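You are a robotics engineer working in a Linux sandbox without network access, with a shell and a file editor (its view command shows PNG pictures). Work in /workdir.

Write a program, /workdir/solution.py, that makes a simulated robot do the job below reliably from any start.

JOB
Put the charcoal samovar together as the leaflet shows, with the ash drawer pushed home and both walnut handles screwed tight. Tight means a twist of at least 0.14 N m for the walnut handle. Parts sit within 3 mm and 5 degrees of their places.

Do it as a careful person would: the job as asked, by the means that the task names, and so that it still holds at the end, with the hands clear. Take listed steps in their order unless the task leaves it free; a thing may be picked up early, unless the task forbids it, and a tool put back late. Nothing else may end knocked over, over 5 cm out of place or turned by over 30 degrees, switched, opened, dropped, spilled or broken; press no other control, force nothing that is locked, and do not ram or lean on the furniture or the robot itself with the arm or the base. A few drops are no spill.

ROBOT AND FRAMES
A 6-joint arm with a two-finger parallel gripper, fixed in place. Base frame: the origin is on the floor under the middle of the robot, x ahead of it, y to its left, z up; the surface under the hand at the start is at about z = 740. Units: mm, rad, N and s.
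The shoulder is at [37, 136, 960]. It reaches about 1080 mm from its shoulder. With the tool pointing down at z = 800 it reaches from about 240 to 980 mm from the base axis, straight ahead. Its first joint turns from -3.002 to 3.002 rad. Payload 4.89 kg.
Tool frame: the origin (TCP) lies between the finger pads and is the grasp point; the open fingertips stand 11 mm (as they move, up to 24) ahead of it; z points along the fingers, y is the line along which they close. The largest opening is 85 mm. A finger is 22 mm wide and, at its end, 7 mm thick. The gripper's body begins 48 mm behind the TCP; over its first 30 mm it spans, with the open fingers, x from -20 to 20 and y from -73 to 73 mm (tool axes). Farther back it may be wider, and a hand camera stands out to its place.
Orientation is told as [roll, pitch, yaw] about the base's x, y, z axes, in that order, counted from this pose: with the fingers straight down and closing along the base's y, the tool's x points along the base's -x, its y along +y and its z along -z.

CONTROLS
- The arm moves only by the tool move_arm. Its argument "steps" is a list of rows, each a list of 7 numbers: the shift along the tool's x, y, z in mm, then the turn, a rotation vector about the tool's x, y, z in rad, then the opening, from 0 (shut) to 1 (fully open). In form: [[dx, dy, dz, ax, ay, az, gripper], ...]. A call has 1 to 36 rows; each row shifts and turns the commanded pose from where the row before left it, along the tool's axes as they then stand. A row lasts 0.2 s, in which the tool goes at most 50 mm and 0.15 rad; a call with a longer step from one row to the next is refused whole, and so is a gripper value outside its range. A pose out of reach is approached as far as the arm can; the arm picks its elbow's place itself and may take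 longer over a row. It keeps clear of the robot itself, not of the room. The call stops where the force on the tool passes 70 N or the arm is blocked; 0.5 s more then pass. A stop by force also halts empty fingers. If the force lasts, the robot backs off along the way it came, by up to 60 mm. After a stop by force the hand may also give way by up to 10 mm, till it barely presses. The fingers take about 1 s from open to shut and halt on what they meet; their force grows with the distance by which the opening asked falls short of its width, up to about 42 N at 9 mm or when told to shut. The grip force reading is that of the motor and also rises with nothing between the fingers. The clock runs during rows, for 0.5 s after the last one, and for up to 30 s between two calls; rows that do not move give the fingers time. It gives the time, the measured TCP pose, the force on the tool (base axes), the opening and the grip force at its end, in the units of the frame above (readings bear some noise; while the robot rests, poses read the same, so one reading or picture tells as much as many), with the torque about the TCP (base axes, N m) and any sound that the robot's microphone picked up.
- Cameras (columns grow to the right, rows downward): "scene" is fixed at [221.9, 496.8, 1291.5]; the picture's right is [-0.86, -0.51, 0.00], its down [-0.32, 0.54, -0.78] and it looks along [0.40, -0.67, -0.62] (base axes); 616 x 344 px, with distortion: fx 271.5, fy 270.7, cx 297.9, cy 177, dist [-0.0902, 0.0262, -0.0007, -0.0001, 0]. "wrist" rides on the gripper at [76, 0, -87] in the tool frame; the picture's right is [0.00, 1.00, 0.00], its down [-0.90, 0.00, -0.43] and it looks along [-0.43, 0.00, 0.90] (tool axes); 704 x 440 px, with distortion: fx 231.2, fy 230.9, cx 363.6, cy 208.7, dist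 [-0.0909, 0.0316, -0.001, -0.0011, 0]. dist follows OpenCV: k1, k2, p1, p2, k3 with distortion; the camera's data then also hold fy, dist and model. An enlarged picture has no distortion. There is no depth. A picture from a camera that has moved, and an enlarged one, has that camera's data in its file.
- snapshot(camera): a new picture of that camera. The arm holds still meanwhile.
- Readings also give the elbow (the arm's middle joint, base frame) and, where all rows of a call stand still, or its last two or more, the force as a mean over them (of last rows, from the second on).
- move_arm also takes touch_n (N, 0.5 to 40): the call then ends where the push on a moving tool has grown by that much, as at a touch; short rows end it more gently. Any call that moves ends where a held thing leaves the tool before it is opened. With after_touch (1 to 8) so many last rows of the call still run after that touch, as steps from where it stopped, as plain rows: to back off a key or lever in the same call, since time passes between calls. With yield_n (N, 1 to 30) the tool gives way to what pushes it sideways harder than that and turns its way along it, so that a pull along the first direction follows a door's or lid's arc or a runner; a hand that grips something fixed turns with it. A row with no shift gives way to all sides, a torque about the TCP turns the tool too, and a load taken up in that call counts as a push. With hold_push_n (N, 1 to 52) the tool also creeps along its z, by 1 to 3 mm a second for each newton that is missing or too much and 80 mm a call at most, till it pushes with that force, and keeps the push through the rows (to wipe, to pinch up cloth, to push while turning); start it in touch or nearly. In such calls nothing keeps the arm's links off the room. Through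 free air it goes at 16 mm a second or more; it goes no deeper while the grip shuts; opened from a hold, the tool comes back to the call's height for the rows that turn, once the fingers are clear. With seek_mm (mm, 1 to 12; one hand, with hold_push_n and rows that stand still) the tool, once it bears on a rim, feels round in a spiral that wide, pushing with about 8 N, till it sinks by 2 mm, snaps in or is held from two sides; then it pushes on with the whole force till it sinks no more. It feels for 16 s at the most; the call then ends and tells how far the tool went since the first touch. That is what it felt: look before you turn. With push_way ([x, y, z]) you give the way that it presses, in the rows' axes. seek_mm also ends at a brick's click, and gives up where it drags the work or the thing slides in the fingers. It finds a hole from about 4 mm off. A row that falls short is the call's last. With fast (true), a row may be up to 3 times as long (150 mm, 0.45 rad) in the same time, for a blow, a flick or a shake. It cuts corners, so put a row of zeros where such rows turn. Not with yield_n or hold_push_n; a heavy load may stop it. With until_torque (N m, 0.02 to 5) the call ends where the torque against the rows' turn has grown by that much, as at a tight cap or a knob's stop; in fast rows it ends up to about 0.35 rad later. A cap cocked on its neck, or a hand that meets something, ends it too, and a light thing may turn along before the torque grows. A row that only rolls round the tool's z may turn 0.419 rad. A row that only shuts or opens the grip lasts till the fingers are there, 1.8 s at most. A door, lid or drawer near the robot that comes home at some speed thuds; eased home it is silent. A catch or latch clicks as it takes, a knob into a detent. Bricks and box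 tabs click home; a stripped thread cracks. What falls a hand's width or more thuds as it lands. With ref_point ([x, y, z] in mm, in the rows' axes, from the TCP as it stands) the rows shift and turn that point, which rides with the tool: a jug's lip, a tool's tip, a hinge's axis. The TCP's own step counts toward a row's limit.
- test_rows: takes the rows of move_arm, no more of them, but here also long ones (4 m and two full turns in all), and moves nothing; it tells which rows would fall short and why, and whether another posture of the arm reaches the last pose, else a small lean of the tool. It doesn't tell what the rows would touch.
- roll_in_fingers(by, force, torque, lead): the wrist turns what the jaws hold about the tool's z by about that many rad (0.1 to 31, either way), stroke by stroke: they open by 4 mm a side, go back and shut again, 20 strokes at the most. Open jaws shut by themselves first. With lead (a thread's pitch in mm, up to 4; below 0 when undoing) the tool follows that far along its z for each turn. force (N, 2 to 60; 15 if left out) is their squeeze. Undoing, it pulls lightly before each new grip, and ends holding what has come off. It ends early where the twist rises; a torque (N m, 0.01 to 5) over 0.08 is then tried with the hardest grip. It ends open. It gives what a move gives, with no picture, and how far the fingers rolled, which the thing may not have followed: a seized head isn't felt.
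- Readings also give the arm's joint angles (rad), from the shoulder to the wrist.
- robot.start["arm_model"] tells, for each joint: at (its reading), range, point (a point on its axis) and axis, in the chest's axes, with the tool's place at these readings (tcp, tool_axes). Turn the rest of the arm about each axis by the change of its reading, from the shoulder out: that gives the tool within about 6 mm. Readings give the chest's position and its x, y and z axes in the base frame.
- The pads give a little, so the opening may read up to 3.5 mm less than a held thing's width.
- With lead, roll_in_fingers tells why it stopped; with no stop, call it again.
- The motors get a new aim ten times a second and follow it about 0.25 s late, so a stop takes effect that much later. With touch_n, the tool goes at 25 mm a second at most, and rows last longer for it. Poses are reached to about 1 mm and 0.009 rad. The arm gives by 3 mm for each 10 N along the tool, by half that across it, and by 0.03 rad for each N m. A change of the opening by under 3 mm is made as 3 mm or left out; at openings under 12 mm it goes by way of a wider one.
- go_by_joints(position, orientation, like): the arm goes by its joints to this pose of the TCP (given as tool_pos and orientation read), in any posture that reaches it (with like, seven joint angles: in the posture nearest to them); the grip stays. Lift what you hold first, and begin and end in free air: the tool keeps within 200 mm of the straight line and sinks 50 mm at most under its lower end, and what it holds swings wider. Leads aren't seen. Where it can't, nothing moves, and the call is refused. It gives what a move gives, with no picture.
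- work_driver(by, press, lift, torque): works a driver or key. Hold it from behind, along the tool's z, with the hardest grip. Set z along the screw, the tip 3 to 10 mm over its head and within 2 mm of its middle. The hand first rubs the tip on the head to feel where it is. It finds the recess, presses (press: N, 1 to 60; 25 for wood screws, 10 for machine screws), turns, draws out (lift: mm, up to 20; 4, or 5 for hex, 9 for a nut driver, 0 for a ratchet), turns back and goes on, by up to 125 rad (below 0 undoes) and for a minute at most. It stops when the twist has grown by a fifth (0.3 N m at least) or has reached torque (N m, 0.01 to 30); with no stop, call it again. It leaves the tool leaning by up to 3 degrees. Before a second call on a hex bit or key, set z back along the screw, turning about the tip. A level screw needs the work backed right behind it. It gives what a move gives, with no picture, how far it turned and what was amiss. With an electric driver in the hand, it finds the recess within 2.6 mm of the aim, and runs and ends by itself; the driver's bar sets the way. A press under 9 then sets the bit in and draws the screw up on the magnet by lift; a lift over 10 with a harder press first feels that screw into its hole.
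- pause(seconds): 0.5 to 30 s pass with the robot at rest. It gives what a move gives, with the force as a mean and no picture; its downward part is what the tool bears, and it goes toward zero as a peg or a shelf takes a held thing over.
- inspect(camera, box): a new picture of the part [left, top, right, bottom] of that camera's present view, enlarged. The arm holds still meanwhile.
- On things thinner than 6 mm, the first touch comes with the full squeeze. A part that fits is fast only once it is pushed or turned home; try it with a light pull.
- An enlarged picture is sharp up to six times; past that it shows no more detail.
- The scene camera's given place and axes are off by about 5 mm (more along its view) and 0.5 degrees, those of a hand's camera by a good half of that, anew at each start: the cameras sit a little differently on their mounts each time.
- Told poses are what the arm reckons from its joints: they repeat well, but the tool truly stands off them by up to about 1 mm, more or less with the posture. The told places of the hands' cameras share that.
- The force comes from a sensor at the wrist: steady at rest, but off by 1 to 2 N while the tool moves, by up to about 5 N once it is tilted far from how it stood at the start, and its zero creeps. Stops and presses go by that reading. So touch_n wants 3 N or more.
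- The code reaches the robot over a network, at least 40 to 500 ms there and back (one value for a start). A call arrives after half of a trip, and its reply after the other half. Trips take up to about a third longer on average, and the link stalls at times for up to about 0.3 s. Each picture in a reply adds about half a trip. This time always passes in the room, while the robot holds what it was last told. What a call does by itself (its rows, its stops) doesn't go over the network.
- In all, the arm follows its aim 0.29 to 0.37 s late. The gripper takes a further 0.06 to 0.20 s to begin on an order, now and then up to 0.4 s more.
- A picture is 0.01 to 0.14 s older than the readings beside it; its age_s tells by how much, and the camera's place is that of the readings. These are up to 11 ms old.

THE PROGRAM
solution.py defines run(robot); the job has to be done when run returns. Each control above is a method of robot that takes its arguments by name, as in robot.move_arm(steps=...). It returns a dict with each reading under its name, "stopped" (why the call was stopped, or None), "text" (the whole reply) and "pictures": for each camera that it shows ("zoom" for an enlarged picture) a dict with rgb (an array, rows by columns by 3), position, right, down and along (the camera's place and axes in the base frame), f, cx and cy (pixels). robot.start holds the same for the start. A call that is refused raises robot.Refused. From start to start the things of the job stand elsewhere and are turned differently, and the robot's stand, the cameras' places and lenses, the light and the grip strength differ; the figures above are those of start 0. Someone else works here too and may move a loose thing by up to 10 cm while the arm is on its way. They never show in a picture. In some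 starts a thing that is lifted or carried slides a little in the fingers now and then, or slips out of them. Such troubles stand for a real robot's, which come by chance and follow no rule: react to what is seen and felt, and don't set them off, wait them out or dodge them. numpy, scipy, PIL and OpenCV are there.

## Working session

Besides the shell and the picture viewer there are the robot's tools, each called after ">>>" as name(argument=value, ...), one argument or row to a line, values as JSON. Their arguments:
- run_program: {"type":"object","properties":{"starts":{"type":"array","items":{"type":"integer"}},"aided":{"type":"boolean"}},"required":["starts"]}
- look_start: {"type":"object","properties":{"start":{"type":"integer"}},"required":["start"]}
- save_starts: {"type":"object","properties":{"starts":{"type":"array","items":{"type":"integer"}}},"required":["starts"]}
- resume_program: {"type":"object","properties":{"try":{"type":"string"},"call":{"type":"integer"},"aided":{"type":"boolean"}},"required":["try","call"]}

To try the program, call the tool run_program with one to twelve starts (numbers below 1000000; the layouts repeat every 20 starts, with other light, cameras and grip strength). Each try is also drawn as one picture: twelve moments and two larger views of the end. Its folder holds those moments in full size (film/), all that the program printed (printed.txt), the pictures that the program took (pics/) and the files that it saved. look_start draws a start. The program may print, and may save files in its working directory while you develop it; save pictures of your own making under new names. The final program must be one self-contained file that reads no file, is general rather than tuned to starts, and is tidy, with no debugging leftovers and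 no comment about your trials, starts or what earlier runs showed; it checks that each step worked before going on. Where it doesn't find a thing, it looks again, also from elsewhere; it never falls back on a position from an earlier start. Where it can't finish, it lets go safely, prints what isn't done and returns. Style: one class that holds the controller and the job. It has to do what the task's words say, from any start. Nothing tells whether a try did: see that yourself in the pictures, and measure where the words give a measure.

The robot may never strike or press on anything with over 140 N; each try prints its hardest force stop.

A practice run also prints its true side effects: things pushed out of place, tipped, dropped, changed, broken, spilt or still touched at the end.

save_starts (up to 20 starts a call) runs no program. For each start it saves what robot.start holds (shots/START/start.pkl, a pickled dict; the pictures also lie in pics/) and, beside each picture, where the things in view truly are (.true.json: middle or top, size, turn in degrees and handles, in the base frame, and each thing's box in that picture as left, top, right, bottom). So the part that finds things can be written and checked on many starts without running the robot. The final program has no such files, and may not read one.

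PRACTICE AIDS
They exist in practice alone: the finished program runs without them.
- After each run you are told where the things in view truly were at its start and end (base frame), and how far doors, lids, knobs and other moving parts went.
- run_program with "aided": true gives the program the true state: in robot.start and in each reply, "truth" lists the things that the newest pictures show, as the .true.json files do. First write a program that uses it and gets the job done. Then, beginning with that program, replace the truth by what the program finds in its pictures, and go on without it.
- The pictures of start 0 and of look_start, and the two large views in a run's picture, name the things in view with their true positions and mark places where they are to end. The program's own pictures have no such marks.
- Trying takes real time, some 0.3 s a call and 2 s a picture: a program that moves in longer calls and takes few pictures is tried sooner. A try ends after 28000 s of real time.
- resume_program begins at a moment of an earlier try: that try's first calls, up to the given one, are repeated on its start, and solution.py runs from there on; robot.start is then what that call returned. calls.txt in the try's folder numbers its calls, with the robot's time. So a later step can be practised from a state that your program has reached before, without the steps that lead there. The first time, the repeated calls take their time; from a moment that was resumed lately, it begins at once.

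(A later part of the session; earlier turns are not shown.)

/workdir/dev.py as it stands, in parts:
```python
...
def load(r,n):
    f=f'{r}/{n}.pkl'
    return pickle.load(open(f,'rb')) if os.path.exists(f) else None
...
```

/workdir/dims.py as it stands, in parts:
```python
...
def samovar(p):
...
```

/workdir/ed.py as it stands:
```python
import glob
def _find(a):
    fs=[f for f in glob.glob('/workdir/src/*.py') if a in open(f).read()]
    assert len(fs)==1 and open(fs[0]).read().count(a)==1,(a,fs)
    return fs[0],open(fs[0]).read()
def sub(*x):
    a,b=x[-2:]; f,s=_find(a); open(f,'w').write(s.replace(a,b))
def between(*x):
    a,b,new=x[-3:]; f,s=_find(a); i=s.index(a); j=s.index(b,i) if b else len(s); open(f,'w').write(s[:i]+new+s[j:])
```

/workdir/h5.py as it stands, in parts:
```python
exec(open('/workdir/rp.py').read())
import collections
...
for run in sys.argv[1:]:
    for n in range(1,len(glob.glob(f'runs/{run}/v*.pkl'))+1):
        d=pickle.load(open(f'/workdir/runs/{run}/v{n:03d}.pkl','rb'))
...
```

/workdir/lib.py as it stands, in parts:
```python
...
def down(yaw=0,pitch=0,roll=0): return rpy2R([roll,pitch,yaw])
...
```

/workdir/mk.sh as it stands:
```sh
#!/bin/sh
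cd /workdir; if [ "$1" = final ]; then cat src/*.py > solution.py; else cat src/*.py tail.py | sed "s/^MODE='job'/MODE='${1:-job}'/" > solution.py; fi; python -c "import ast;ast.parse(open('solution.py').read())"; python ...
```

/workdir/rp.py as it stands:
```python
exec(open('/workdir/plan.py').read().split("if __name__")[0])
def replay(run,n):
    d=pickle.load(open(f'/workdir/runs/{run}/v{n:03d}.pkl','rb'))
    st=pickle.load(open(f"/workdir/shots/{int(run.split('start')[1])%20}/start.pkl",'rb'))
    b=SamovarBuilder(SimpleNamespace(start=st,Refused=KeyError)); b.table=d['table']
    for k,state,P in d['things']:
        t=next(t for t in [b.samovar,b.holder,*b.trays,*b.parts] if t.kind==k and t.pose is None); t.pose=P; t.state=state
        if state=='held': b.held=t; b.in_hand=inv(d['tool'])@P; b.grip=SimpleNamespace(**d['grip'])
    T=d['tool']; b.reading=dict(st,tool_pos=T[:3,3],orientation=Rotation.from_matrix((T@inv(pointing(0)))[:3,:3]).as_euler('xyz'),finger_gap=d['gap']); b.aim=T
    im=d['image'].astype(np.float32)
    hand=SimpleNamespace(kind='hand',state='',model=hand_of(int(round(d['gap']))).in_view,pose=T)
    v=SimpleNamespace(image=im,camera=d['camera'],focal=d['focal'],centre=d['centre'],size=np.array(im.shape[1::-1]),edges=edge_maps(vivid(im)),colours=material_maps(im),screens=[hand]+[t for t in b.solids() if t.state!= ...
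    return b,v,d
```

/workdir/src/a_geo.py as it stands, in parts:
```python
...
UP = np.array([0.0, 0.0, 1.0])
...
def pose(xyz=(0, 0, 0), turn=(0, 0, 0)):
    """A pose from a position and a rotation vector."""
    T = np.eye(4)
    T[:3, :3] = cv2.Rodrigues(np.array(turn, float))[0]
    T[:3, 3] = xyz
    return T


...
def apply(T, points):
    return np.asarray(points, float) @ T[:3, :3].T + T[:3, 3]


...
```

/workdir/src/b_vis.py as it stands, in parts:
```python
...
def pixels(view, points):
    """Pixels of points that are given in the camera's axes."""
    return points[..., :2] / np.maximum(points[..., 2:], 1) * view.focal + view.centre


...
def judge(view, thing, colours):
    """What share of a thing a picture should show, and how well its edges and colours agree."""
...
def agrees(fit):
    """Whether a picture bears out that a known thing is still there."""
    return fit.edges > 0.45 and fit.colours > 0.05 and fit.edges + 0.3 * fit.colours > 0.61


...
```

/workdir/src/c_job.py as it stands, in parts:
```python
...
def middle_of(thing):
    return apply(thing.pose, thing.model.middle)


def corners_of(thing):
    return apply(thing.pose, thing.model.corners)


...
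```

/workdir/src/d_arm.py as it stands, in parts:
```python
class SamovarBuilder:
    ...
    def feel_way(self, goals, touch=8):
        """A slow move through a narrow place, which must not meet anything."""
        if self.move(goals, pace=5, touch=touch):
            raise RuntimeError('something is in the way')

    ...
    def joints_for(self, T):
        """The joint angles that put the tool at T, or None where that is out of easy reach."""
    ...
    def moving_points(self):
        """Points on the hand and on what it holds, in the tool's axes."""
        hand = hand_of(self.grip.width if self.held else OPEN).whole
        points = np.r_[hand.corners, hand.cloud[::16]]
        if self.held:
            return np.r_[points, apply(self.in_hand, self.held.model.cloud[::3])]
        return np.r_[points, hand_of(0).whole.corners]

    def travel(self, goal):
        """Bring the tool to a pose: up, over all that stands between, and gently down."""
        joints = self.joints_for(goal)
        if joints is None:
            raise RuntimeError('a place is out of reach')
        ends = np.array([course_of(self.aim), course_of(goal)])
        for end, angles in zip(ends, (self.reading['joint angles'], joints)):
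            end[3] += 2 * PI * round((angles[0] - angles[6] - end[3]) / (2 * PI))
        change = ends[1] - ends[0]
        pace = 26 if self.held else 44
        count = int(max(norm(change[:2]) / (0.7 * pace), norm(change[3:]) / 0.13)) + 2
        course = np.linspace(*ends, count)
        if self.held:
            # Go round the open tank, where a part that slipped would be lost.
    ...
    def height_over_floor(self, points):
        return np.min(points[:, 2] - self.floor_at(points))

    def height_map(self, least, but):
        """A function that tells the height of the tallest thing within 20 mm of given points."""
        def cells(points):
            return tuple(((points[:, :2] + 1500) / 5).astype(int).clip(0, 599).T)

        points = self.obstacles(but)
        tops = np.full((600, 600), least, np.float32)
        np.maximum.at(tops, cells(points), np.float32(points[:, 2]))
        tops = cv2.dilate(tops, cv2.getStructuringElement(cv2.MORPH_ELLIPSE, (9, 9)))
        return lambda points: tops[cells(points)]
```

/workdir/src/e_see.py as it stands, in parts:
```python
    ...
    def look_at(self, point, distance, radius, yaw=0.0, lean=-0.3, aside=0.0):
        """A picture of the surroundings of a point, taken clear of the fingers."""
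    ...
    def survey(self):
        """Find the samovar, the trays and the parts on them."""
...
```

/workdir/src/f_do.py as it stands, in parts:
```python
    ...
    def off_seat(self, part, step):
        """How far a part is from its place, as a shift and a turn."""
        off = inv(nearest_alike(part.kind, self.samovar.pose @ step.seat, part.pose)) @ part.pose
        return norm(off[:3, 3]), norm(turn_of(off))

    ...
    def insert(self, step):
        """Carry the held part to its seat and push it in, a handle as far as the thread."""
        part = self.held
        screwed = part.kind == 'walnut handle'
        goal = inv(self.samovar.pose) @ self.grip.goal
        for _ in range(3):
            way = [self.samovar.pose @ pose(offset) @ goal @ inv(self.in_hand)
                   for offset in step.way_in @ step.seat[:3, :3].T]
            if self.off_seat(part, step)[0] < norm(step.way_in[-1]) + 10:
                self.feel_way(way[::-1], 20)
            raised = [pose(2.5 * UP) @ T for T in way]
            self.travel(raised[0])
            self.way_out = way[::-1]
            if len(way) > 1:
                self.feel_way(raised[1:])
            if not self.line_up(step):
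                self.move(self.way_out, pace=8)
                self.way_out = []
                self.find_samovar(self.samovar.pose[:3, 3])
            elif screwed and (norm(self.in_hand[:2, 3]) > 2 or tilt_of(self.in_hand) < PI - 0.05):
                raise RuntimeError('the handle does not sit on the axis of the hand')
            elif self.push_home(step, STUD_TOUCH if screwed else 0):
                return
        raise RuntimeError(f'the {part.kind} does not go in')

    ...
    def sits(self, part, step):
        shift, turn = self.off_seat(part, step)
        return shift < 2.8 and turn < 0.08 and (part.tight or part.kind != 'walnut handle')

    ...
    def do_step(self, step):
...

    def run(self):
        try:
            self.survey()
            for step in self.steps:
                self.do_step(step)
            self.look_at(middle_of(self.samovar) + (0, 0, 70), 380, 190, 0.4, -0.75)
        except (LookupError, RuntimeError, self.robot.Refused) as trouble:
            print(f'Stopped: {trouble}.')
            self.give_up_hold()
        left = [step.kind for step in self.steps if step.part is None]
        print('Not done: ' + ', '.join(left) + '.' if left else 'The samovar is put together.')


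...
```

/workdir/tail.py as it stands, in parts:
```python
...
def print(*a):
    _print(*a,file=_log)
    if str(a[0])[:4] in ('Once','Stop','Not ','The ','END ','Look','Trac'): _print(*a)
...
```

View /workdir/m.png

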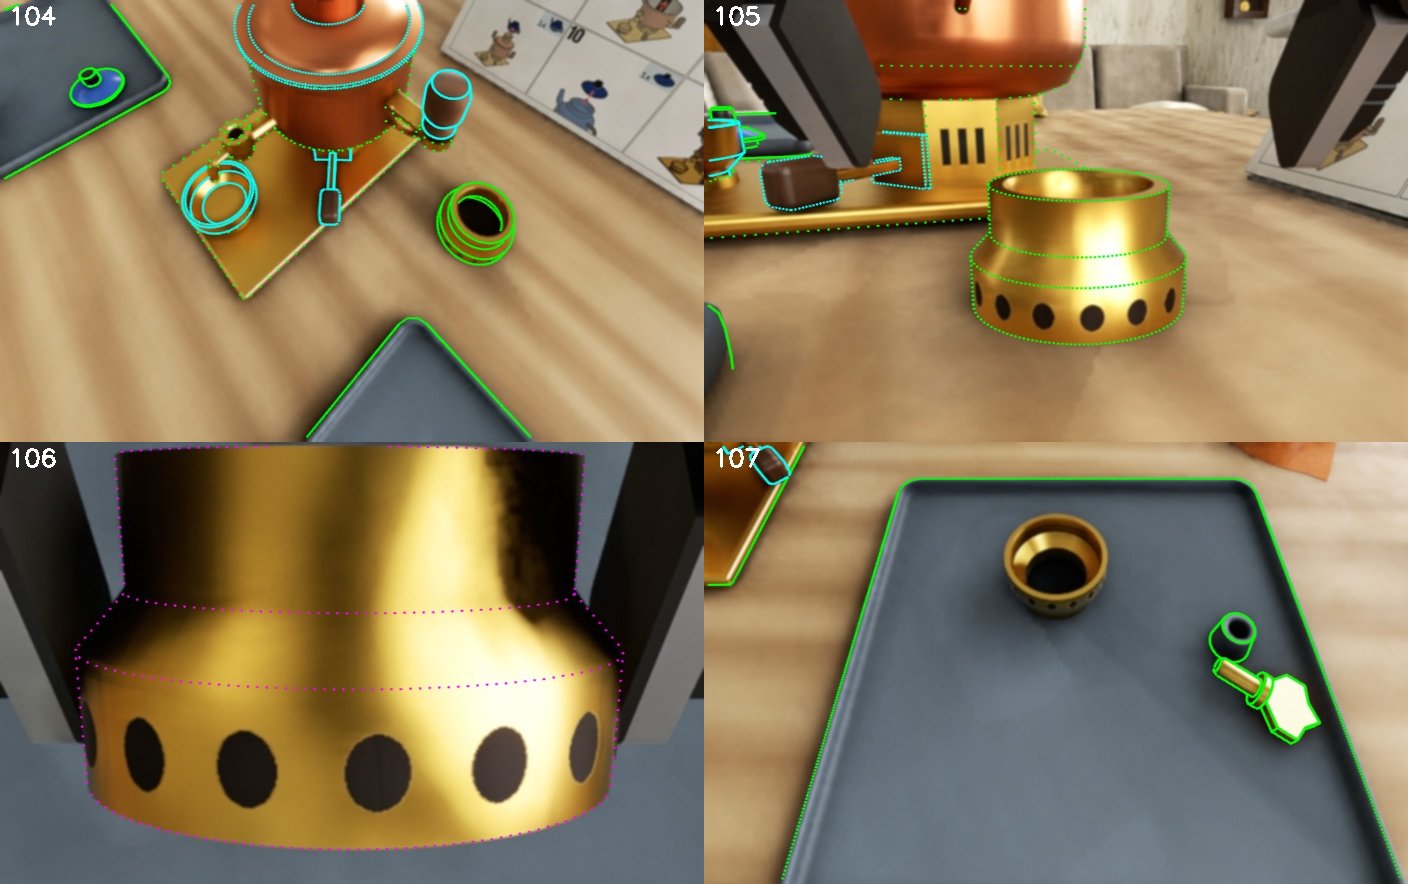

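```bash
cd /workdir && grep -h SEATED runs/01[4567]_*/log.txt | sort -k3,4 -s | cut -c1-120; sed -n 1,200p runs/017_start10/log.txt | cut -c1-230 | grep -v "^      cpu" | head -70
```

```text
SEATED True ash drawer off [0.3, -0.7, -0.2] [-0.006 -0.011 -0.004]
SEATED True ash drawer off [-0.2, -1.2, -1.0] [ 0.002 -0.001  0.004]
SEATED True ash drawer off [-0.2, -0.9, -0.4] [-0.003 -0.004 -0.003]
SEATED True ash drawer off [-0.5, -1.4, -0.2] [ 0.004 -0.002 -0.007]
SEATED False ash drawer off [-2.1, -1.8, -0.8] [-0.003  0.017 -0.   ]
SEATED True ash drawer off [1.7, 1.4, -1.0] [-0.    -0.    -0.014]
SEATED True ash drawer off [-0.7, -1.6, -1.2] [0.005 0.01  0.001]
SEATED True ash drawer off [-0.6, -1.0, -0.3] [ 0.001  0.003 -0.004]
SEATED True ash drawer off [-0.5, -1.1, 0.0] [-0.002 -0.005 -0.007]
SEATED True ash drawer off [-0.8, -1.0, -0.9] [0.002 0.001 0.006]
SEATED True ash drawer off [-1.1, -0.6, -0.8] [-0.001 -0.015 -0.005]
SEATED True ash drawer off [0.7, -1.1, -0.3] [-0.006 -0.009 -0.003]
SEATED True drip bowl off [-0.3, -0.6, -0.2] [ 0.003 -0.006  0.   ]
SEATED True drip bowl off [-0.0, -0.1, -0.4] [-0.002 -0.007  0.   ]
SEATED True drip bowl off [0.3, 0.1, -0.5] [ 0.    -0.004  0.   ]
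SEATED True drip bowl off [0.6, -0.3, -0.3] [ 0.001 -0.005  0.   ]
SEATED True drip bowl off [0.6, -0.2, -0.5] [-0.    -0.006 -0.   ]
SEATED True drip bowl off [0.7, -0.0, -0.5] [ 0.    -0.004 -0.   ]
SEATED True drip bowl off [-0.3, -0.5, -0.3] [-0.002 -0.004 -0.   ]
SEATED True drip bowl off [0.4, 0.7, -0.9] [ 0.    -0.008  0.   ]
SEATED True drip bowl off [-0.3, -0.4, -0.3] [-0.002 -0.004  0.   ]
SEATED True drip bowl off [0.3, -0.1, -0.7] [ 0.001 -0.008 -0.   ]
SEATED True fire pipe off [-1.2, 0.2, -0.6] [-0.002  0.01   0.   ]
SEATED True fire pipe off [-1.5, 0.6, -0.4] [-0.001  0.009 -0.   ]
SEATED True fire pipe off [-0.5, 0.6, -0.4] [-0.003  0.009 -0.   ]
SEATED True fire pipe off [-0.9, 0.5, -0.5] [-0.003  0.011  0.   ]
SEATED True fire pipe off [-1.0, -0.2, -0.7] [-0.002  0.007  0.   ]
SEATED True fire pipe off [-0.7, 0.1, -0.5] [ 0.003  0.011 -0.   ]
SEATED True fire pipe off [-0.8, 0.6, -0.8] [-0.003  0.012 -0.   ]
SEATED True fire pipe off [-0.8, 0.4, -0.6] [0.005 0.01  0.   ]
SEATED True fire pipe off [-0.5, -1.4, -0.6] [-0.002  0.008  0.   ]
SEATED True pierced crown off [0.2, 0.1, -0.9] [-0.006  0.005  0.   ]
SEATED True pierced crown off [1.4, 1.1, -0.3] [-0.006  0.001 -0.   ]
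SEATED True pierced crown off [0.2, 1.1, -0.6] [-0.005  0.008 -0.   ]
SEATED True pierced crown off [0.4, -0.3, -0.8] [-0.003  0.004  0.   ]
SEATED True pierced crown off [1.4, 0.9, -0.6] [-0.004  0.005 -0.   ]
SEATED True pierced crown off [0.7, -0.0, -0.2] [-0.007  0.004 -0.   ]
SEATED True pierced crown off [0.6, -1.5, -0.6] [-0.004 -0.     0.   ]
SEATED True tank lid off [-0.1, 0.4, -0.0] [-0.003  0.004 -0.   ]
SEATED True tank lid off [-0.5, 0.1, 0.1] [0.001 0.001 0.   ]
SEATED True tank lid off [1.2, 0.4, 0.0] [-0.002 -0.002 -0.   ]
SEATED True tank lid off [0.2, 0.5, 0.1] [-0.001  0.003 -0.   ]
SEATED True tank lid off [0.1, -0.8, -0.2] [0.    0.001 0.   ]
SEATED True tank lid off [0.6, -0.4, 0.0] [-0.003  0.001 -0.   ]
SEATED True tank lid off [-0.3, -0.3, 0.0] [-0.    -0.002  0.   ]
SEATED True tank lid off [0.2, 0.1, 0.2] [-0.002 -0.002  0.   ]
SEATED True tank lid off [-0.2, -2.2, -0.4] [-0.006 -0.002  0.   ]
SEATED True tap key off [-0.6, -0.2, -0.6] [-0.002  0.002 -0.006]
SEATED True tap key off [-0.0, -0.3, -0.4] [ 0.003  0.01  -0.021]
SEATED True tap key off [-0.6, 0.3, -0.6] [-0.001  0.01  -0.008]
SEATED True tap key off [-0.0, -0.5, -0.6] [-0.002 -0.001 -0.007]
SEATED True tap key off [-0.7, 0.2, -0.4] [-0.001  0.008 -0.015]
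SEATED True tap key off [0.4, -0.4, -0.8] [ 0.001  0.017 -0.003]
SEATED True tap key off [-0.2, -0.1, -0.4] [-0.007  0.011  0.001]
SEATED True tap key off [-0.6, -0.1, -0.4] [ 0.003 -0.001  0.058]
SEATED True teapot lid off [1.7, 1.1, -0.5] [-0.001 -0.001  0.   ]
SEATED True teapot lid off [0.0, 1.4, -0.4] [ 0.003 -0.003 -0.   ]
SEATED True teapot lid off [-0.2, -1.5, -0.5] [ 0.001  0.002 -0.   ]
SEATED True teapot lid off [1.1, 0.3, -0.5] [ 0.002 -0.002  0.   ]
SEATED True teapot lid off [1.6, 0.4, -0.4] [-0.     0.007  0.   ]
SEATED True teapot lid off [0.8, -0.8, -0.6] [-0.002  0.003 -0.   ]
SEATED False teapot off [-3.1, 1.1, 0.5] [-0.002  0.006  0.015]
SEATED False teapot off [-3.9, 1.0, 1.3] [-0.006  0.005  0.014]
SEATED False teapot off [-3.2, 1.0, 0.7] [-0.001  0.006  0.015]
SEATED False teapot off [-4.0, 0.9, 1.3] [-0.005  0.005  0.014]
SEATED False teapot off [-3.3, 1.1, 0.5] [-0.001  0.007  0.016]
SEATED False teapot off [-3.9, 1.0, 1.1] [-0.004  0.005  0.015]
SEATED False teapot off [-3.3, 0.9, 0.6] [-0.002  0.006  0.016]
SEATED False teapot off [-3.8, 0.6, 1.4] [-0.007  0.004  0.014]
SEATED False teapot off [-3.3, 1.2, 0.6] [-0.     0.007  0.017]
SEATED False teapot off [-3.8, 1.1, 1.1] [-0.005  0.004  0.016]
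SEATED False teapot off [-3.1, 1.1, 0.5] [-0.002  0.007  0.017]
SEATED False teapot off [-3.8, 1.1, 1.2] [-0.007  0.005  0.015]
SEATED False teapot off [-3.0, 2.0, 0.6] [-0.001  0.007  0.022]
SEATED False teapot off [-3.5, 2.0, 0.9] [-0.004  0.004  0.02 ]
SEATED False teapot off [-3.2, 2.0, 0.5] [-0.002  0.007  0.023]
SEATED False teapot off [-3.7, 1.8, 1.0] [-0.004  0.005  0.02 ]
SEATED False teapot off [-3.2, 1.7, 0.6] [-0.002  0.007  0.022]
SEATED False teapot off [-3.8, 1.9, 0.8] [-0.005  0.004  0.021]
SEATED False teapot off [-3.1, 2.0, 0.7] [-0.001  0.007  0.024]
SEATED True teapot off [1.5, 1.1, -0.2] [ 0.001  0.003 -0.   ]
SEATED True teapot off [-0.3, 1.5, -0.7] [-0.001  0.007 -0.001]
SEATED True teapot off [-0.4, -1.2, -0.7] [-0.001  0.005 -0.003]
SEATED True teapot off [1.8, -0.2, -0.5] [-0.009  0.003 -0.005]
SEATED True teapot off [0.8, -0.1, -0.2] [-0.002  0.003 -0.004]
SEATED True teapot off [0.9, -0.7, -0.4] [-0.001  0.001 -0.001]
SEATED True walnut handle off [-0.3, -0.4, -0.1] [ 0.012 -0.001  0.   ]
SEATED True walnut handle off [-0.5, -0.1, -0.2] [ 0.021 -0.001  0.   ]
SEATED True walnut handle off [-0.3, -0.4, 0.1] [ 0.011 -0.007 -0.   ]
SEATED True walnut handle off [-0.6, 0.1, -0.5] [ 0.01  -0.007 -0.   ]
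SEATED True walnut handle off [-0.2, 0.4, 0.0] [ 0.014 -0.004 -0.   ]
SEATED True walnut handle off [-0.6, 0.3, -0.2] [ 0.004 -0.003  0.   ]
SEATED True walnut handle off [-0.2, -0.5, 0.0] [0.007 0.001 0.   ]
SEATED True walnut handle off [-0.7, 0.3, 0.0] [ 0.013 -0.005  0.   ]
SEATED True walnut handle off [0.3, -0.5, -0.0] [ 0.011 -0.004  0.   ]
SEATED True walnut handle off [-1.0, 0.8, -0.4] [ 0.012 -0.013  0.   ]
SEATED True walnut handle off [1.2, -0.5, 0.1] [-0.01  -0.018 -0.   ]
SEATED True walnut handle off [-0.1, -0.2, 0.8] [ 0.001  0.001 -0.   ]
SEATED True walnut handle off [-0.3, -0.9, 0.4] [-0.002  0.007  0.   ]
SEATED True walnut handle off [-0.1, 0.5, 0.9] [ 0.003  0.001 -0.   ]
SEATED True walnut handle off [-0.1, -0.1, -0.3] [-0.001  0.    -0.   ]
SEATED True walnut handle off [-0.8, 0.7, 0.9] [-0.005 -0.001  0.   ]
SEATED True walnut handle off [-0.0, -0.4, 0.3] [-0.005 -0.004  0.   ]
SEATED True walnut handle off [0.0, -0.1, -0.1] [-0.002  0.004 -0.   ]
SEATED True walnut handle off [0.3, 0.1, -0.4] [-0.003  0.002 -0.   ]
SEATED True walnut handle off [-0.1, 0.1, 0.2] [-0.003 -0.001  0.   ]
   #1 t552 pause n0 {'seconds': 0.5} [594.6, -455.2, 933.3] [-0.004, -0.3, -0.005] F[-2.0, 0.2, 0.5] gap 85.2   
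   #2 t554 move_arm n8  [595.5, -455.1, 933.1] [-0.003, -0.3, 0.003] F[-1.9, 0.1, 0.6] gap 85.2   
   #3 picture 1 f=482
   #4 t558 move_arm n14  [601.3, -471.6, 933.0] [0.003, -0.309, 0.795] F[-1.7, 0.6, -0.7] gap 85.2   
   #5 picture 2 f=481
   #6 t565 move_arm n14  [613.4, -462.7, 924.5] [-0.005, -0.004, 0.009] F[-0.2, 1.4, 0.0] gap 0.0   
   #7 t570 move_arm n21 {'touch_n': 8} [613.6, -462.6, 826.3] [0.0, 0.004, -0.009] F[-0.7, 0.4, 0.5] gap 0.0   
   #8 t575 move_arm n20 {'touch_n': 3} [613.6, -462.3, 779.0] [0.002, 0.003, 0.0] F[0.0, 0.3, 1.3] gap 0.0  stopped in row 20: the force on the tool changed by as much as was ask 
   #9 t578 move_arm n15 {'hold_push_n': 4} [597.5, -421.0, 777.9] [-0.002, 0.003, 0.0] F[-0.2, -2.2, 1.5] gap 0.0   
   #10 t581 move_arm n8  [596.9, -420.4, 826.9] [0.0, 0.003, 0.0] F[0.5, 0.0, -0.8] gap 0.0   
   #11 t584 move_arm n12  [542.2, -412.4, 1004.2] [-0.004, -0.3, 0.0] F[-0.7, -0.2, -0.9] gap 85.2   
   #12 picture 3 f=385
   #13 t588 move_arm n14  [559.7, -456.8, 1004.4] [0.0, -0.302, 0.801] F[-1.6, 0.1, -0.5] gap 85.2   
   #14 picture 4 f=386
PICK tap key [627.6, -396.8, 754.7] tilt 1.64 cost 3.41 open 45 [-2.16  0.7  -0.5 ] -> [ 0.    0.   -0.78]
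   #15 t609 move_arm n31  [577.2, -468.1, 925.2] [0.031, 0.862, -2.152] F[-3.7, 0.5, -1.6] gap 45.3   
   #16 t615 move_arm n26 {'touch_n': 8} [577.3, -468.0, 802.5] [0.04, 0.855, -2.145] F[-4.8, 0.9, -0.9] gap 45.3   
   #17 picture 5 f=902
   #18 t617 move_arm n5  [579.9, -462.7, 785.6] [0.045, 1.025, -2.133] F[-6.1, 0.1, -2.2] gap 45.3   
   #19 t620 move_arm n9 {'touch_n': 6} [597.6, -439.1, 766.7] [0.06, 1.018, -2.131] F[-5.5, 0.7, -1.5] gap 45.3   
   #20 t621 move_arm n2  [597.5, -439.1, 766.7] [0.06, 1.018, -2.131] F[-5.5, 0.8, -1.5] gap 32.5   
   #21 t628 move_arm n30  [726.1, -70.1, 952.7] [0.007, -0.791, 0.002] F[-4.6, -0.5, -1.3] gap 32.5   
   #22 t632 move_arm n12 {'touch_n': 8} [727.9, -69.8, 898.0] [0.005, -0.782, 0.003] F[-4.3, -0.6, -0.1] gap 32.5   
   #23 picture 6 f=394
      in hand shift [-0.2, 0.1, 1.3] turn [-0.001  0.002  0.001]
      samovar True [-1.7, 0.1, -0.0] 0.0003
   #24 t633 move_arm n2 {'touch_n': 8} [724.4, -70.5, 896.3] [0.007, -0.791, 0.002] F[-4.0, -0.8, -1.0] gap 32.5   
   #25 picture 7 f=407
      in hand shift [-0.0, 0.0, 0.6] turn [-0.002 -0.     0.001]
      samovar True [-0.2, 0.1, -0.1] 0.0006
   #26 t635 move_arm n2 {'touch_n': 8} [724.4, -70.5, 896.3] [0.007, -0.791, 0.002] F[-3.9, -0.8, -0.9] gap 32.5   
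   #27 t638 move_arm n14 {'touch_n': 5} [725.0, -70.0, 865.6] [-0.003, -0.792, 0.011] F[-2.1, 0.1, -1.4] gap 32.5  stopped in row 13: the force on the tool changed by as much as was ask 
   #28 t640 move_arm n4 {'touch_n': 10} [724.7, -70.1, 864.6] [-0.005, -0.803, 0.014] F[-1.2, 1.3, 7.9] gap 32.5   
      push_home True off seat [1.4, 0.1, -0.8]
   #29 t642 move_arm n2  [724.8, -70.2, 864.7] [-0.005, -0.803, 0.012] F[-4.2, -0.5, -0.7] gap 45.3   
   #30 t644 move_arm n9  [688.8, -70.5, 894.6] [0.004, -0.787, 0.007] F[-3.9, -1.3, -0.2] gap 45.3   
   #31 picture 8 f=491
      samovar True [0.0, 0.0, 0.0] -0.0
SEATED True tap key off [-0.6, -0.1, -0.4] [ 0.003 -0.001  0.058]
   #32 t648 move_arm n13  [625.5, -141.7, 1105.4] [-0.007, -0.745, 0.398] F[-4.0, -0.4, -0.9] gap 85.2   
   #33 picture 9 f=378
The samovar is put together.
END clock 648.3 cpu 17.734370816
```

```bash
cd /workdir && python - <<'E'
import json,glob,numpy as np
for s in range(20):
    T={}
    for c in ['scene','wrist']:
        for t in json.load(open(f'/workdir/shots/{s}/pics/000_{c}.true.json'))['things']: T[t['name']]=t
    sam=T.get('charcoal samovar')
    if not sam: continue
    ax=np.array(sam['centre'])+[42,0,0]
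    if s==0: print(list(T))
    print(s,ax[:2],[(n,(np.array(t['centre'])-[ax[0],ax[1],740]).round().tolist(),t.get('size'),t.get('turn')) for n,t in T.items() if 'leaf' in n or 'stand' in n])
E
```

```text
['ash drawer', 'drip bowl', 'fire pipe', 'tank lid', 'pierced crown', 'enamel teapot', 'enamel teapot lid', 'tap key', 'walnut handle', 'slate samovar tray', 'charcoal samovar']
0 [693. -20.] []
1 [643.  30.] []
3 [ 793. -120.] []
5 [693. -70.] []
6 [693. -70.] []
7 [ 743. -120.] []
8 [ 693. -120.] []
9 [693. -20.] []
13 [692.  30.] []
15 [ 643. -170.] []
16 [692.  30.] []
19 [793. -20.] []
```

View /workdir/start0/pics/000_scene.png

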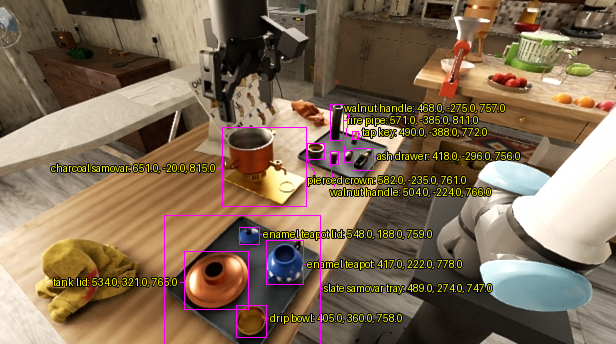

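```bash
cd /workdir && grep -rh -i "leaflet" runs/01[2-6]_*/printed.txt runs/01[2-6]_*/*.txt 2>/dev/null | cut -c1-200 | sort | uniq | head -20; ls runs/016_start1 | head -5; cat > lf.py <<'E'
exec(open('/workdir/rp.py').read())
out=[]
for run in sys.argv[1:]:
    b,v,d=replay(run,1); b2,_,_=replay(run,8)
    im=np.ascontiguousarray(v.image.clip(0,255).astype(np.uint8))
    ax=b2.samovar.pose[:3,3]
    for x in (100,150,200,250):
        pts=np.array([ax+(x,y,0) for y in range(-500,500,10)])
        for u in pixels(v,apply(inv(v.camera),pts)): cv2.circle(im,(int(u[0]),int(u[1])),1,(255,0,0),-1)
    im=np.ascontiguousarray(im[::-1,::-1,::-1]); cv2.putText(im,run,(8,24),0,0.8,(255,255,255),2); out.append(im)
cv2.imwrite('m.png',np.vstack([np.hstack(out[i:i+2]) for i in range(0,len(out),2)]))
E
python lf.py 015_start0 015_start3 015_start8 016_start1 016_start10 016_start15
```

```text
calls.txt
film
film.png
log.txt
o001.jpg
```

View /workdir/m.png

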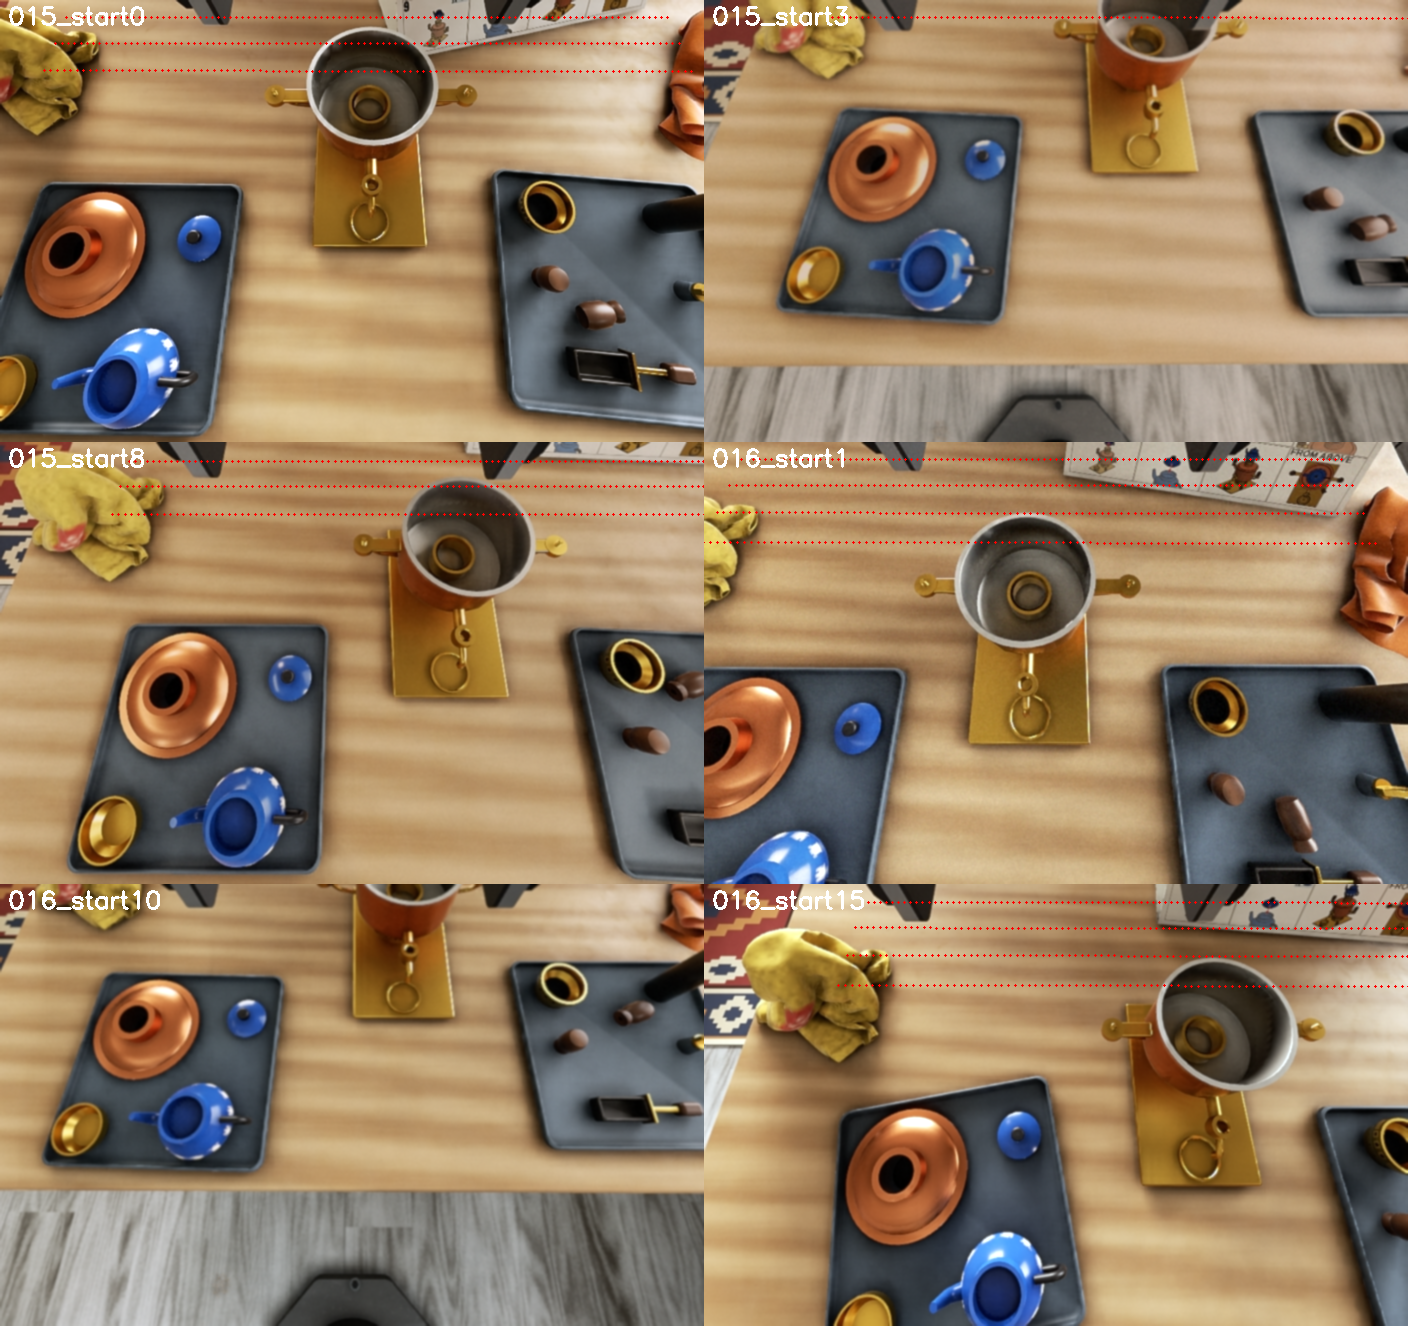

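```bash
cd /workdir && rm -rf src_017 && cp -r src src_017 && python - <<'E'
from ed import *
sub("return shift < 2.8 and turn < 0.08 and","return shift < 2.8 and turn < 0.05 and")
sub("""        tops = np.full((600, 600), least, np.float32)
""","""        tops = np.full((600, 600), least, np.float32)
        if self.samovar.pose is not None:
            # Behind the samovar, where the leaflet leans, the hand has to keep high.
            behind = np.arange(-1500, 1500, 5)[:, None] - self.samovar.pose[0, 3] - 135
            tops = np.maximum(tops, np.float32(self.table + np.minimum(3 * behind, 280)))
""")
between("    def run(self):\n        try:","        except (LookupError, RuntimeError, self.robot.Refused) as trouble:\n            print(f'Stopped","""    def look_over(self):
        \"\"\"View the work from both sides; a part that neither view bears out is to do again.\"\"\"
        views = [self.look_at(middle_of(self.samovar) + 70 * UP, 380, 190, yaw, -0.75)
                 for yaw in (-0.5, 0.5)]
        for step in self.steps:
            fits = [judge(view, step.part, view.colours) for view in views]
            if min(fit.shown for fit in fits) > 0.4 and not any(map(agrees, fits)):
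                step.part.state, step.part = 'missing', None

    def run(self):
        try:
            self.survey()
            for _ in range(2):
                undone = [step for step in self.steps if step.part is None]
                for step in undone:
                    self.do_step(step)
                if undone:
                    self.look_over()
""")
E
./mk.sh; cat > h6.py <<'E'
exec(open('/workdir/rp.py').read())
for run in sys.argv[1:]:
    n=len(glob.glob(f'runs/{run}/v*.pkl')); b,v,d=replay(run,n)
    print(run,[(t.kind[-5:],*[round(float(x),2) for x in vars(judge(v,t,v.colours)).values()],agrees(judge(v,t,v.colours))) for t in b.parts if t.state=='seated'])
E
python h6.py 015_start0 015_start3 015_start8 016_start6 016_start10 016_start15 | sed 's/np.True_/T/g;s/np.False_/F/g'
```

```text
015_start0 [('rawer', 0.48, 0.65, 0.66, T), (' bowl', 0.98, 0.69, 0.94, T), ('p key', 0.86, 0.64, 0.9, T), ('andle', 1.0, 0.72, 0.36, T), ('andle', 1.0, 0.7, 0.57, T), (' pipe', 0.0, 0.0, 0.0, False), ('k lid', 0.89, 0.76, 0.71, T), ('crown', 0.51, 0.64, 0.37, T), ('eapot', 0.83, 0.7, 0.78, T), ('t lid', 0.87, 0.59, 0.68, T)]
015_start3 [('rawer', 0.5, 0.66, 0.71, T), (' bowl', 0.98, 0.68, 0.85, T), ('p key', 0.87, 0.6, 0.94, T), ('andle', 1.0, 0.63, 0.46, T), ('andle', 1.0, 0.67, 0.47, T), (' pipe', 0.0, 0.0, 0.0, False), ('k lid', 0.89, 0.69, 0.7, T), ('crown', 0.51, 0.59, 0.37, T), ('eapot', 0.83, 0.67, 0.62, T), ('t lid', 0.86, 0.57, 0.63, T)]
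015_start8 [('rawer', 0.48, 0.66, 0.76, T), (' bowl', 0.98, 0.72, 0.91, T), ('p key', 0.87, 0.65, 0.98, T), ('andle', 1.0, 0.66, 0.35, T), ('andle', 1.0, 0.68, 0.35, T), (' pipe', 0.0, 0.0, 0.0, False), ('k lid', 0.89, 0.75, 0.67, T), ('crown', 0.49, 0.63, 0.46, T), ('eapot', 0.83, 0.72, 0.81, T), ('t lid', 0.87, 0.64, 0.75, T)]
016_start6 [('rawer', 0.48, 0.68, 0.68, T), (' bowl', 0.98, 0.77, 0.95, T), ('andle', 1.0, 0.67, 0.51, T), ('andle', 1.0, 0.76, 0.5, T), (' pipe', 0.0, 0.0, 0.0, False), ('k lid', 0.89, 0.72, 0.74, T), ('crown', 0.51, 0.65, 0.42, T), ('eapot', 0.84, 0.68, 0.8, T), ('t lid', 0.89, 0.53, 0.76, T)]
016_start10 [('rawer', 0.5, 0.62, 0.79, T), (' bowl', 0.98, 0.74, 0.95, T), ('andle', 1.0, 0.63, 0.61, T), ('andle', 1.0, 0.69, 0.52, T), (' pipe', 0.0, 0.0, 0.0, False), ('k lid', 0.89, 0.75, 0.64, T), ('crown', 0.51, 0.61, 0.49, T), ('eapot', 0.83, 0.69, 0.76, T), ('t lid', 0.87, 0.64, 0.68, T)]
016_start15 [('rawer', 0.5, 0.6, 0.71, T), (' bowl', 0.96, 0.73, 0.98, T), ('andle', 1.0, 0.6, 0.65, T), ('andle', 1.0, 0.76, 0.56, T), (' pipe', 0.0, 0.0, 0.0, False), ('k lid', 0.89, 0.7, 0.69, T), ('crown', 0.51, 0.61, 0.41, T), ('eapot', 0.84, 0.69, 0.77, T), ('t lid', 0.94, 0.51, 0.55, T)]
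```

```bash
cd /workdir && python - <<'E'
from ed import *
sub('''    def travel(self, goal):
        """Bring the tool to a pose: up, over all that stands between, and gently down."""
        joints = self.joints_for(goal)
        if joints is None:
            raise RuntimeError('a place is out of reach')
''','''    def draw_clear(self):
        """Bring a part that is held low out from under the samovar's tank, tap or arms."""
        outward = (middle_of(self.held) - self.samovar.pose[:3, 3]) * (1, 1, 0)
        if norm(outward) > 200 or self.height_over_floor(corners_of(self.held)) > 10:
            return
        cloud = self.samovar.model.cloud
        overhang = cKDTree(apply(self.samovar.pose, cloud[cloud[:, 2] > 50]))
        rising = apply(self.aim, self.moving_points())[::2] + np.mgrid[8:130:5][:, None, None] * UP
        for distance in range(0, 100, 10):
            shift = outward / norm(outward) * distance
            if np.isinf(overhang.query(rising + shift, distance_upper_bound=4)[0]).all():
                break
        if distance:
            self.feel_way([pose(6 * UP) @ self.aim, pose(6 * UP + shift) @ self.aim], 12)

    def travel(self, goal):
        """Bring the tool to a pose: up, over all that stands between, and gently down."""
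        joints = self.joints_for(goal)
        if joints is None:
            raise RuntimeError('a place is out of reach')
        if self.held:
            self.draw_clear()
''')
sub('''            if self.off_seat(part, step)[0] < norm(step.way_in[-1]) + 10:
''','''            off = apply(inv(self.samovar.pose @ step.seat), part.pose[:3, 3])
            if norm(off - np.linspace(0, step.way_in[-1], 15), axis=1).min() < 8:
''')
E
./mk.sh; awk 'length>100' src/*.py; cat plan.py | tail -25
```

```text
        t.pose=tidied(k,P); t.state='loose'
        if k=='tap key': b.holder.pose=P; b.holder.state='loose'
    if b.trays[1].pose is None:
        pipe=next(p for p in b.parts if p.kind=='fire pipe'); d=next(p for p in b.parts if p.kind=='ash drawer')
        R=d.pose@spin(-PI/2); R[:3,3]=pipe.pose[:3,3]; b.trays[1].pose=R@pose((-80,80,-4)); b.trays[1].state='loose'
    return b
def show(g,part):
    a=course_of(part.pose@g.tool); c=course_of(g.goal@g.tool)
    return f'cost {g.cost:.2f} open {g.opening} pick yaw {a[3]:.2f} tilt {a[4:].round(2)} -> yaw {c[3]:.2f} tilt {c[4:].round(2)}'
if __name__=='__main__':
  for s in map(int,sys.argv[1:]):
    b=builder(s); print('== layout',s,[p.kind for p in b.parts if p.pose is None])
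    if b.samovar.pose is None: continue
    for step in b.steps:
        ps=sorted([p for p in b.parts if p.kind==step.kind and p.state=='loose'],key=lambda p:tilt_of(p.pose))
        if not ps: print('  no',step.kind); continue
        part=ps[0]
        for it in range(4):
            t=time.time(); g=b.grip_for_seat(part,step)
            if g:
                print(f'  {step.kind:14s} {time.time()-t:.1f}s',show(g,part)); part.pose=g.goal; part.state='seated'; break
            t1=time.time()
            try: g=b.grip_for_turning(part,step)
            except RuntimeError as e: print('  FAIL',step.kind,e); break
            print(f'  {step.kind:14s} TURN {t1-t:.1f}s {time.time()-t1:.1f}s',show(g,part),'tilt after %.2f'%tilt_of(g.goal),'moved',(g.goal[:3,3]-part.pose[:3,3]).round()); part.pose=tidied(part.kind,g.goal)
```

```bash
cd /workdir && time python plan.py 3 19 2>&1 | cut -c1-150
```

```text
== layout 3 []
  ash drawer     3.7s cost 0.90 open 38 pick yaw 1.57 tilt [ 0.47 -0.  ] -> yaw 0.79 tilt [ 0.33 -0.33]
  drip bowl      7.0s cost 0.74 open 78 pick yaw 0.26 tilt [ 0.12 -0.46] -> yaw -0.00 tilt [-0.   -0.47]
  tap key        0.2s cost 0.06 open 54 pick yaw -0.00 tilt [ 0.   -0.16] -> yaw -0.00 tilt [ 0.   -0.16]
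  walnut handle  1.2s cost 0.05 open 49 pick yaw -0.00 tilt [0. 0.] -> yaw 0.79 tilt [0. 0.]
  walnut handle  TURN 0.0s 0.3s cost 2.09 open 49 pick yaw -1.34 tilt [-0.77 -0.18] -> yaw 0.00 tilt [0.   0.79] tilt after 0.00 moved [ -5.  21. -13.
  walnut handle  1.2s cost 0.05 open 49 pick yaw -0.00 tilt [0. 0.] -> yaw 0.79 tilt [0. 0.]
  fire pipe      0.2s cost 0.05 open 58 pick yaw -0.00 tilt [0. 0.] -> yaw -0.00 tilt [0. 0.]
  tank lid       0.3s cost 0.05 open 74 pick yaw -0.00 tilt [0. 0.] -> yaw -0.00 tilt [0. 0.]
  pierced crown  0.3s cost 0.05 open 82 pick yaw -0.00 tilt [0. 0.] -> yaw -0.00 tilt [0. 0.]
  teapot         0.1s cost 0.07 open 74 pick yaw -0.05 tilt [0. 0.] -> yaw -0.00 tilt [0. 0.]
  teapot lid     0.1s cost 0.05 open 38 pick yaw -0.00 tilt [0. 0.] -> yaw -0.00 tilt [0. 0.]
== layout 19 []
  ash drawer     3.6s cost 0.87 open 38 pick yaw 1.47 tilt [ 0.47 -0.05] -> yaw 0.79 tilt [ 0.33 -0.33]
  drip bowl      11.6s cost 0.76 open 78 pick yaw 2.36 tilt [0.44 0.44] -> yaw -0.00 tilt [-0.   -0.63]
  tap key        0.2s cost 0.09 open 54 pick yaw -0.10 tilt [-0.02 -0.16] -> yaw -0.00 tilt [ 0.   -0.16]
  walnut handle  1.1s cost 0.05 open 49 pick yaw -0.00 tilt [0. 0.] -> yaw 0.79 tilt [0. 0.]
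  walnut handle  TURN 0.0s 4.9s cost 4.02 open 49 pick yaw -0.07 tilt [-0.24  0.63] -> yaw -0.00 tilt [-0.   -0.94] tilt after 0.00 moved [ 23.   9. -
  walnut handle  1.2s cost 0.05 open 49 pick yaw -0.00 tilt [0. 0.] -> yaw 0.79 tilt [0. 0.]
  fire pipe      0.2s cost 0.05 open 58 pick yaw -0.00 tilt [0. 0.] -> yaw -0.00 tilt [0. 0.]
  tank lid       0.2s cost 0.05 open 74 pick yaw -0.00 tilt [0. 0.] -> yaw -0.00 tilt [0. 0.]
  pierced crown  0.2s cost 0.05 open 82 pick yaw -0.00 tilt [0. 0.] -> yaw -0.00 tilt [0. 0.]
  teapot         0.1s cost 0.07 open 74 pick yaw 0.05 tilt [0. 0.] -> yaw -0.00 tilt [0. 0.]
  teapot lid     0.1s cost 0.05 open 38 pick yaw -0.00 tilt [0. 0.] -> yaw -0.00 tilt [0. 0.]
real	0m38.711s
user	0m37.966s
sys	0m0.690s
```

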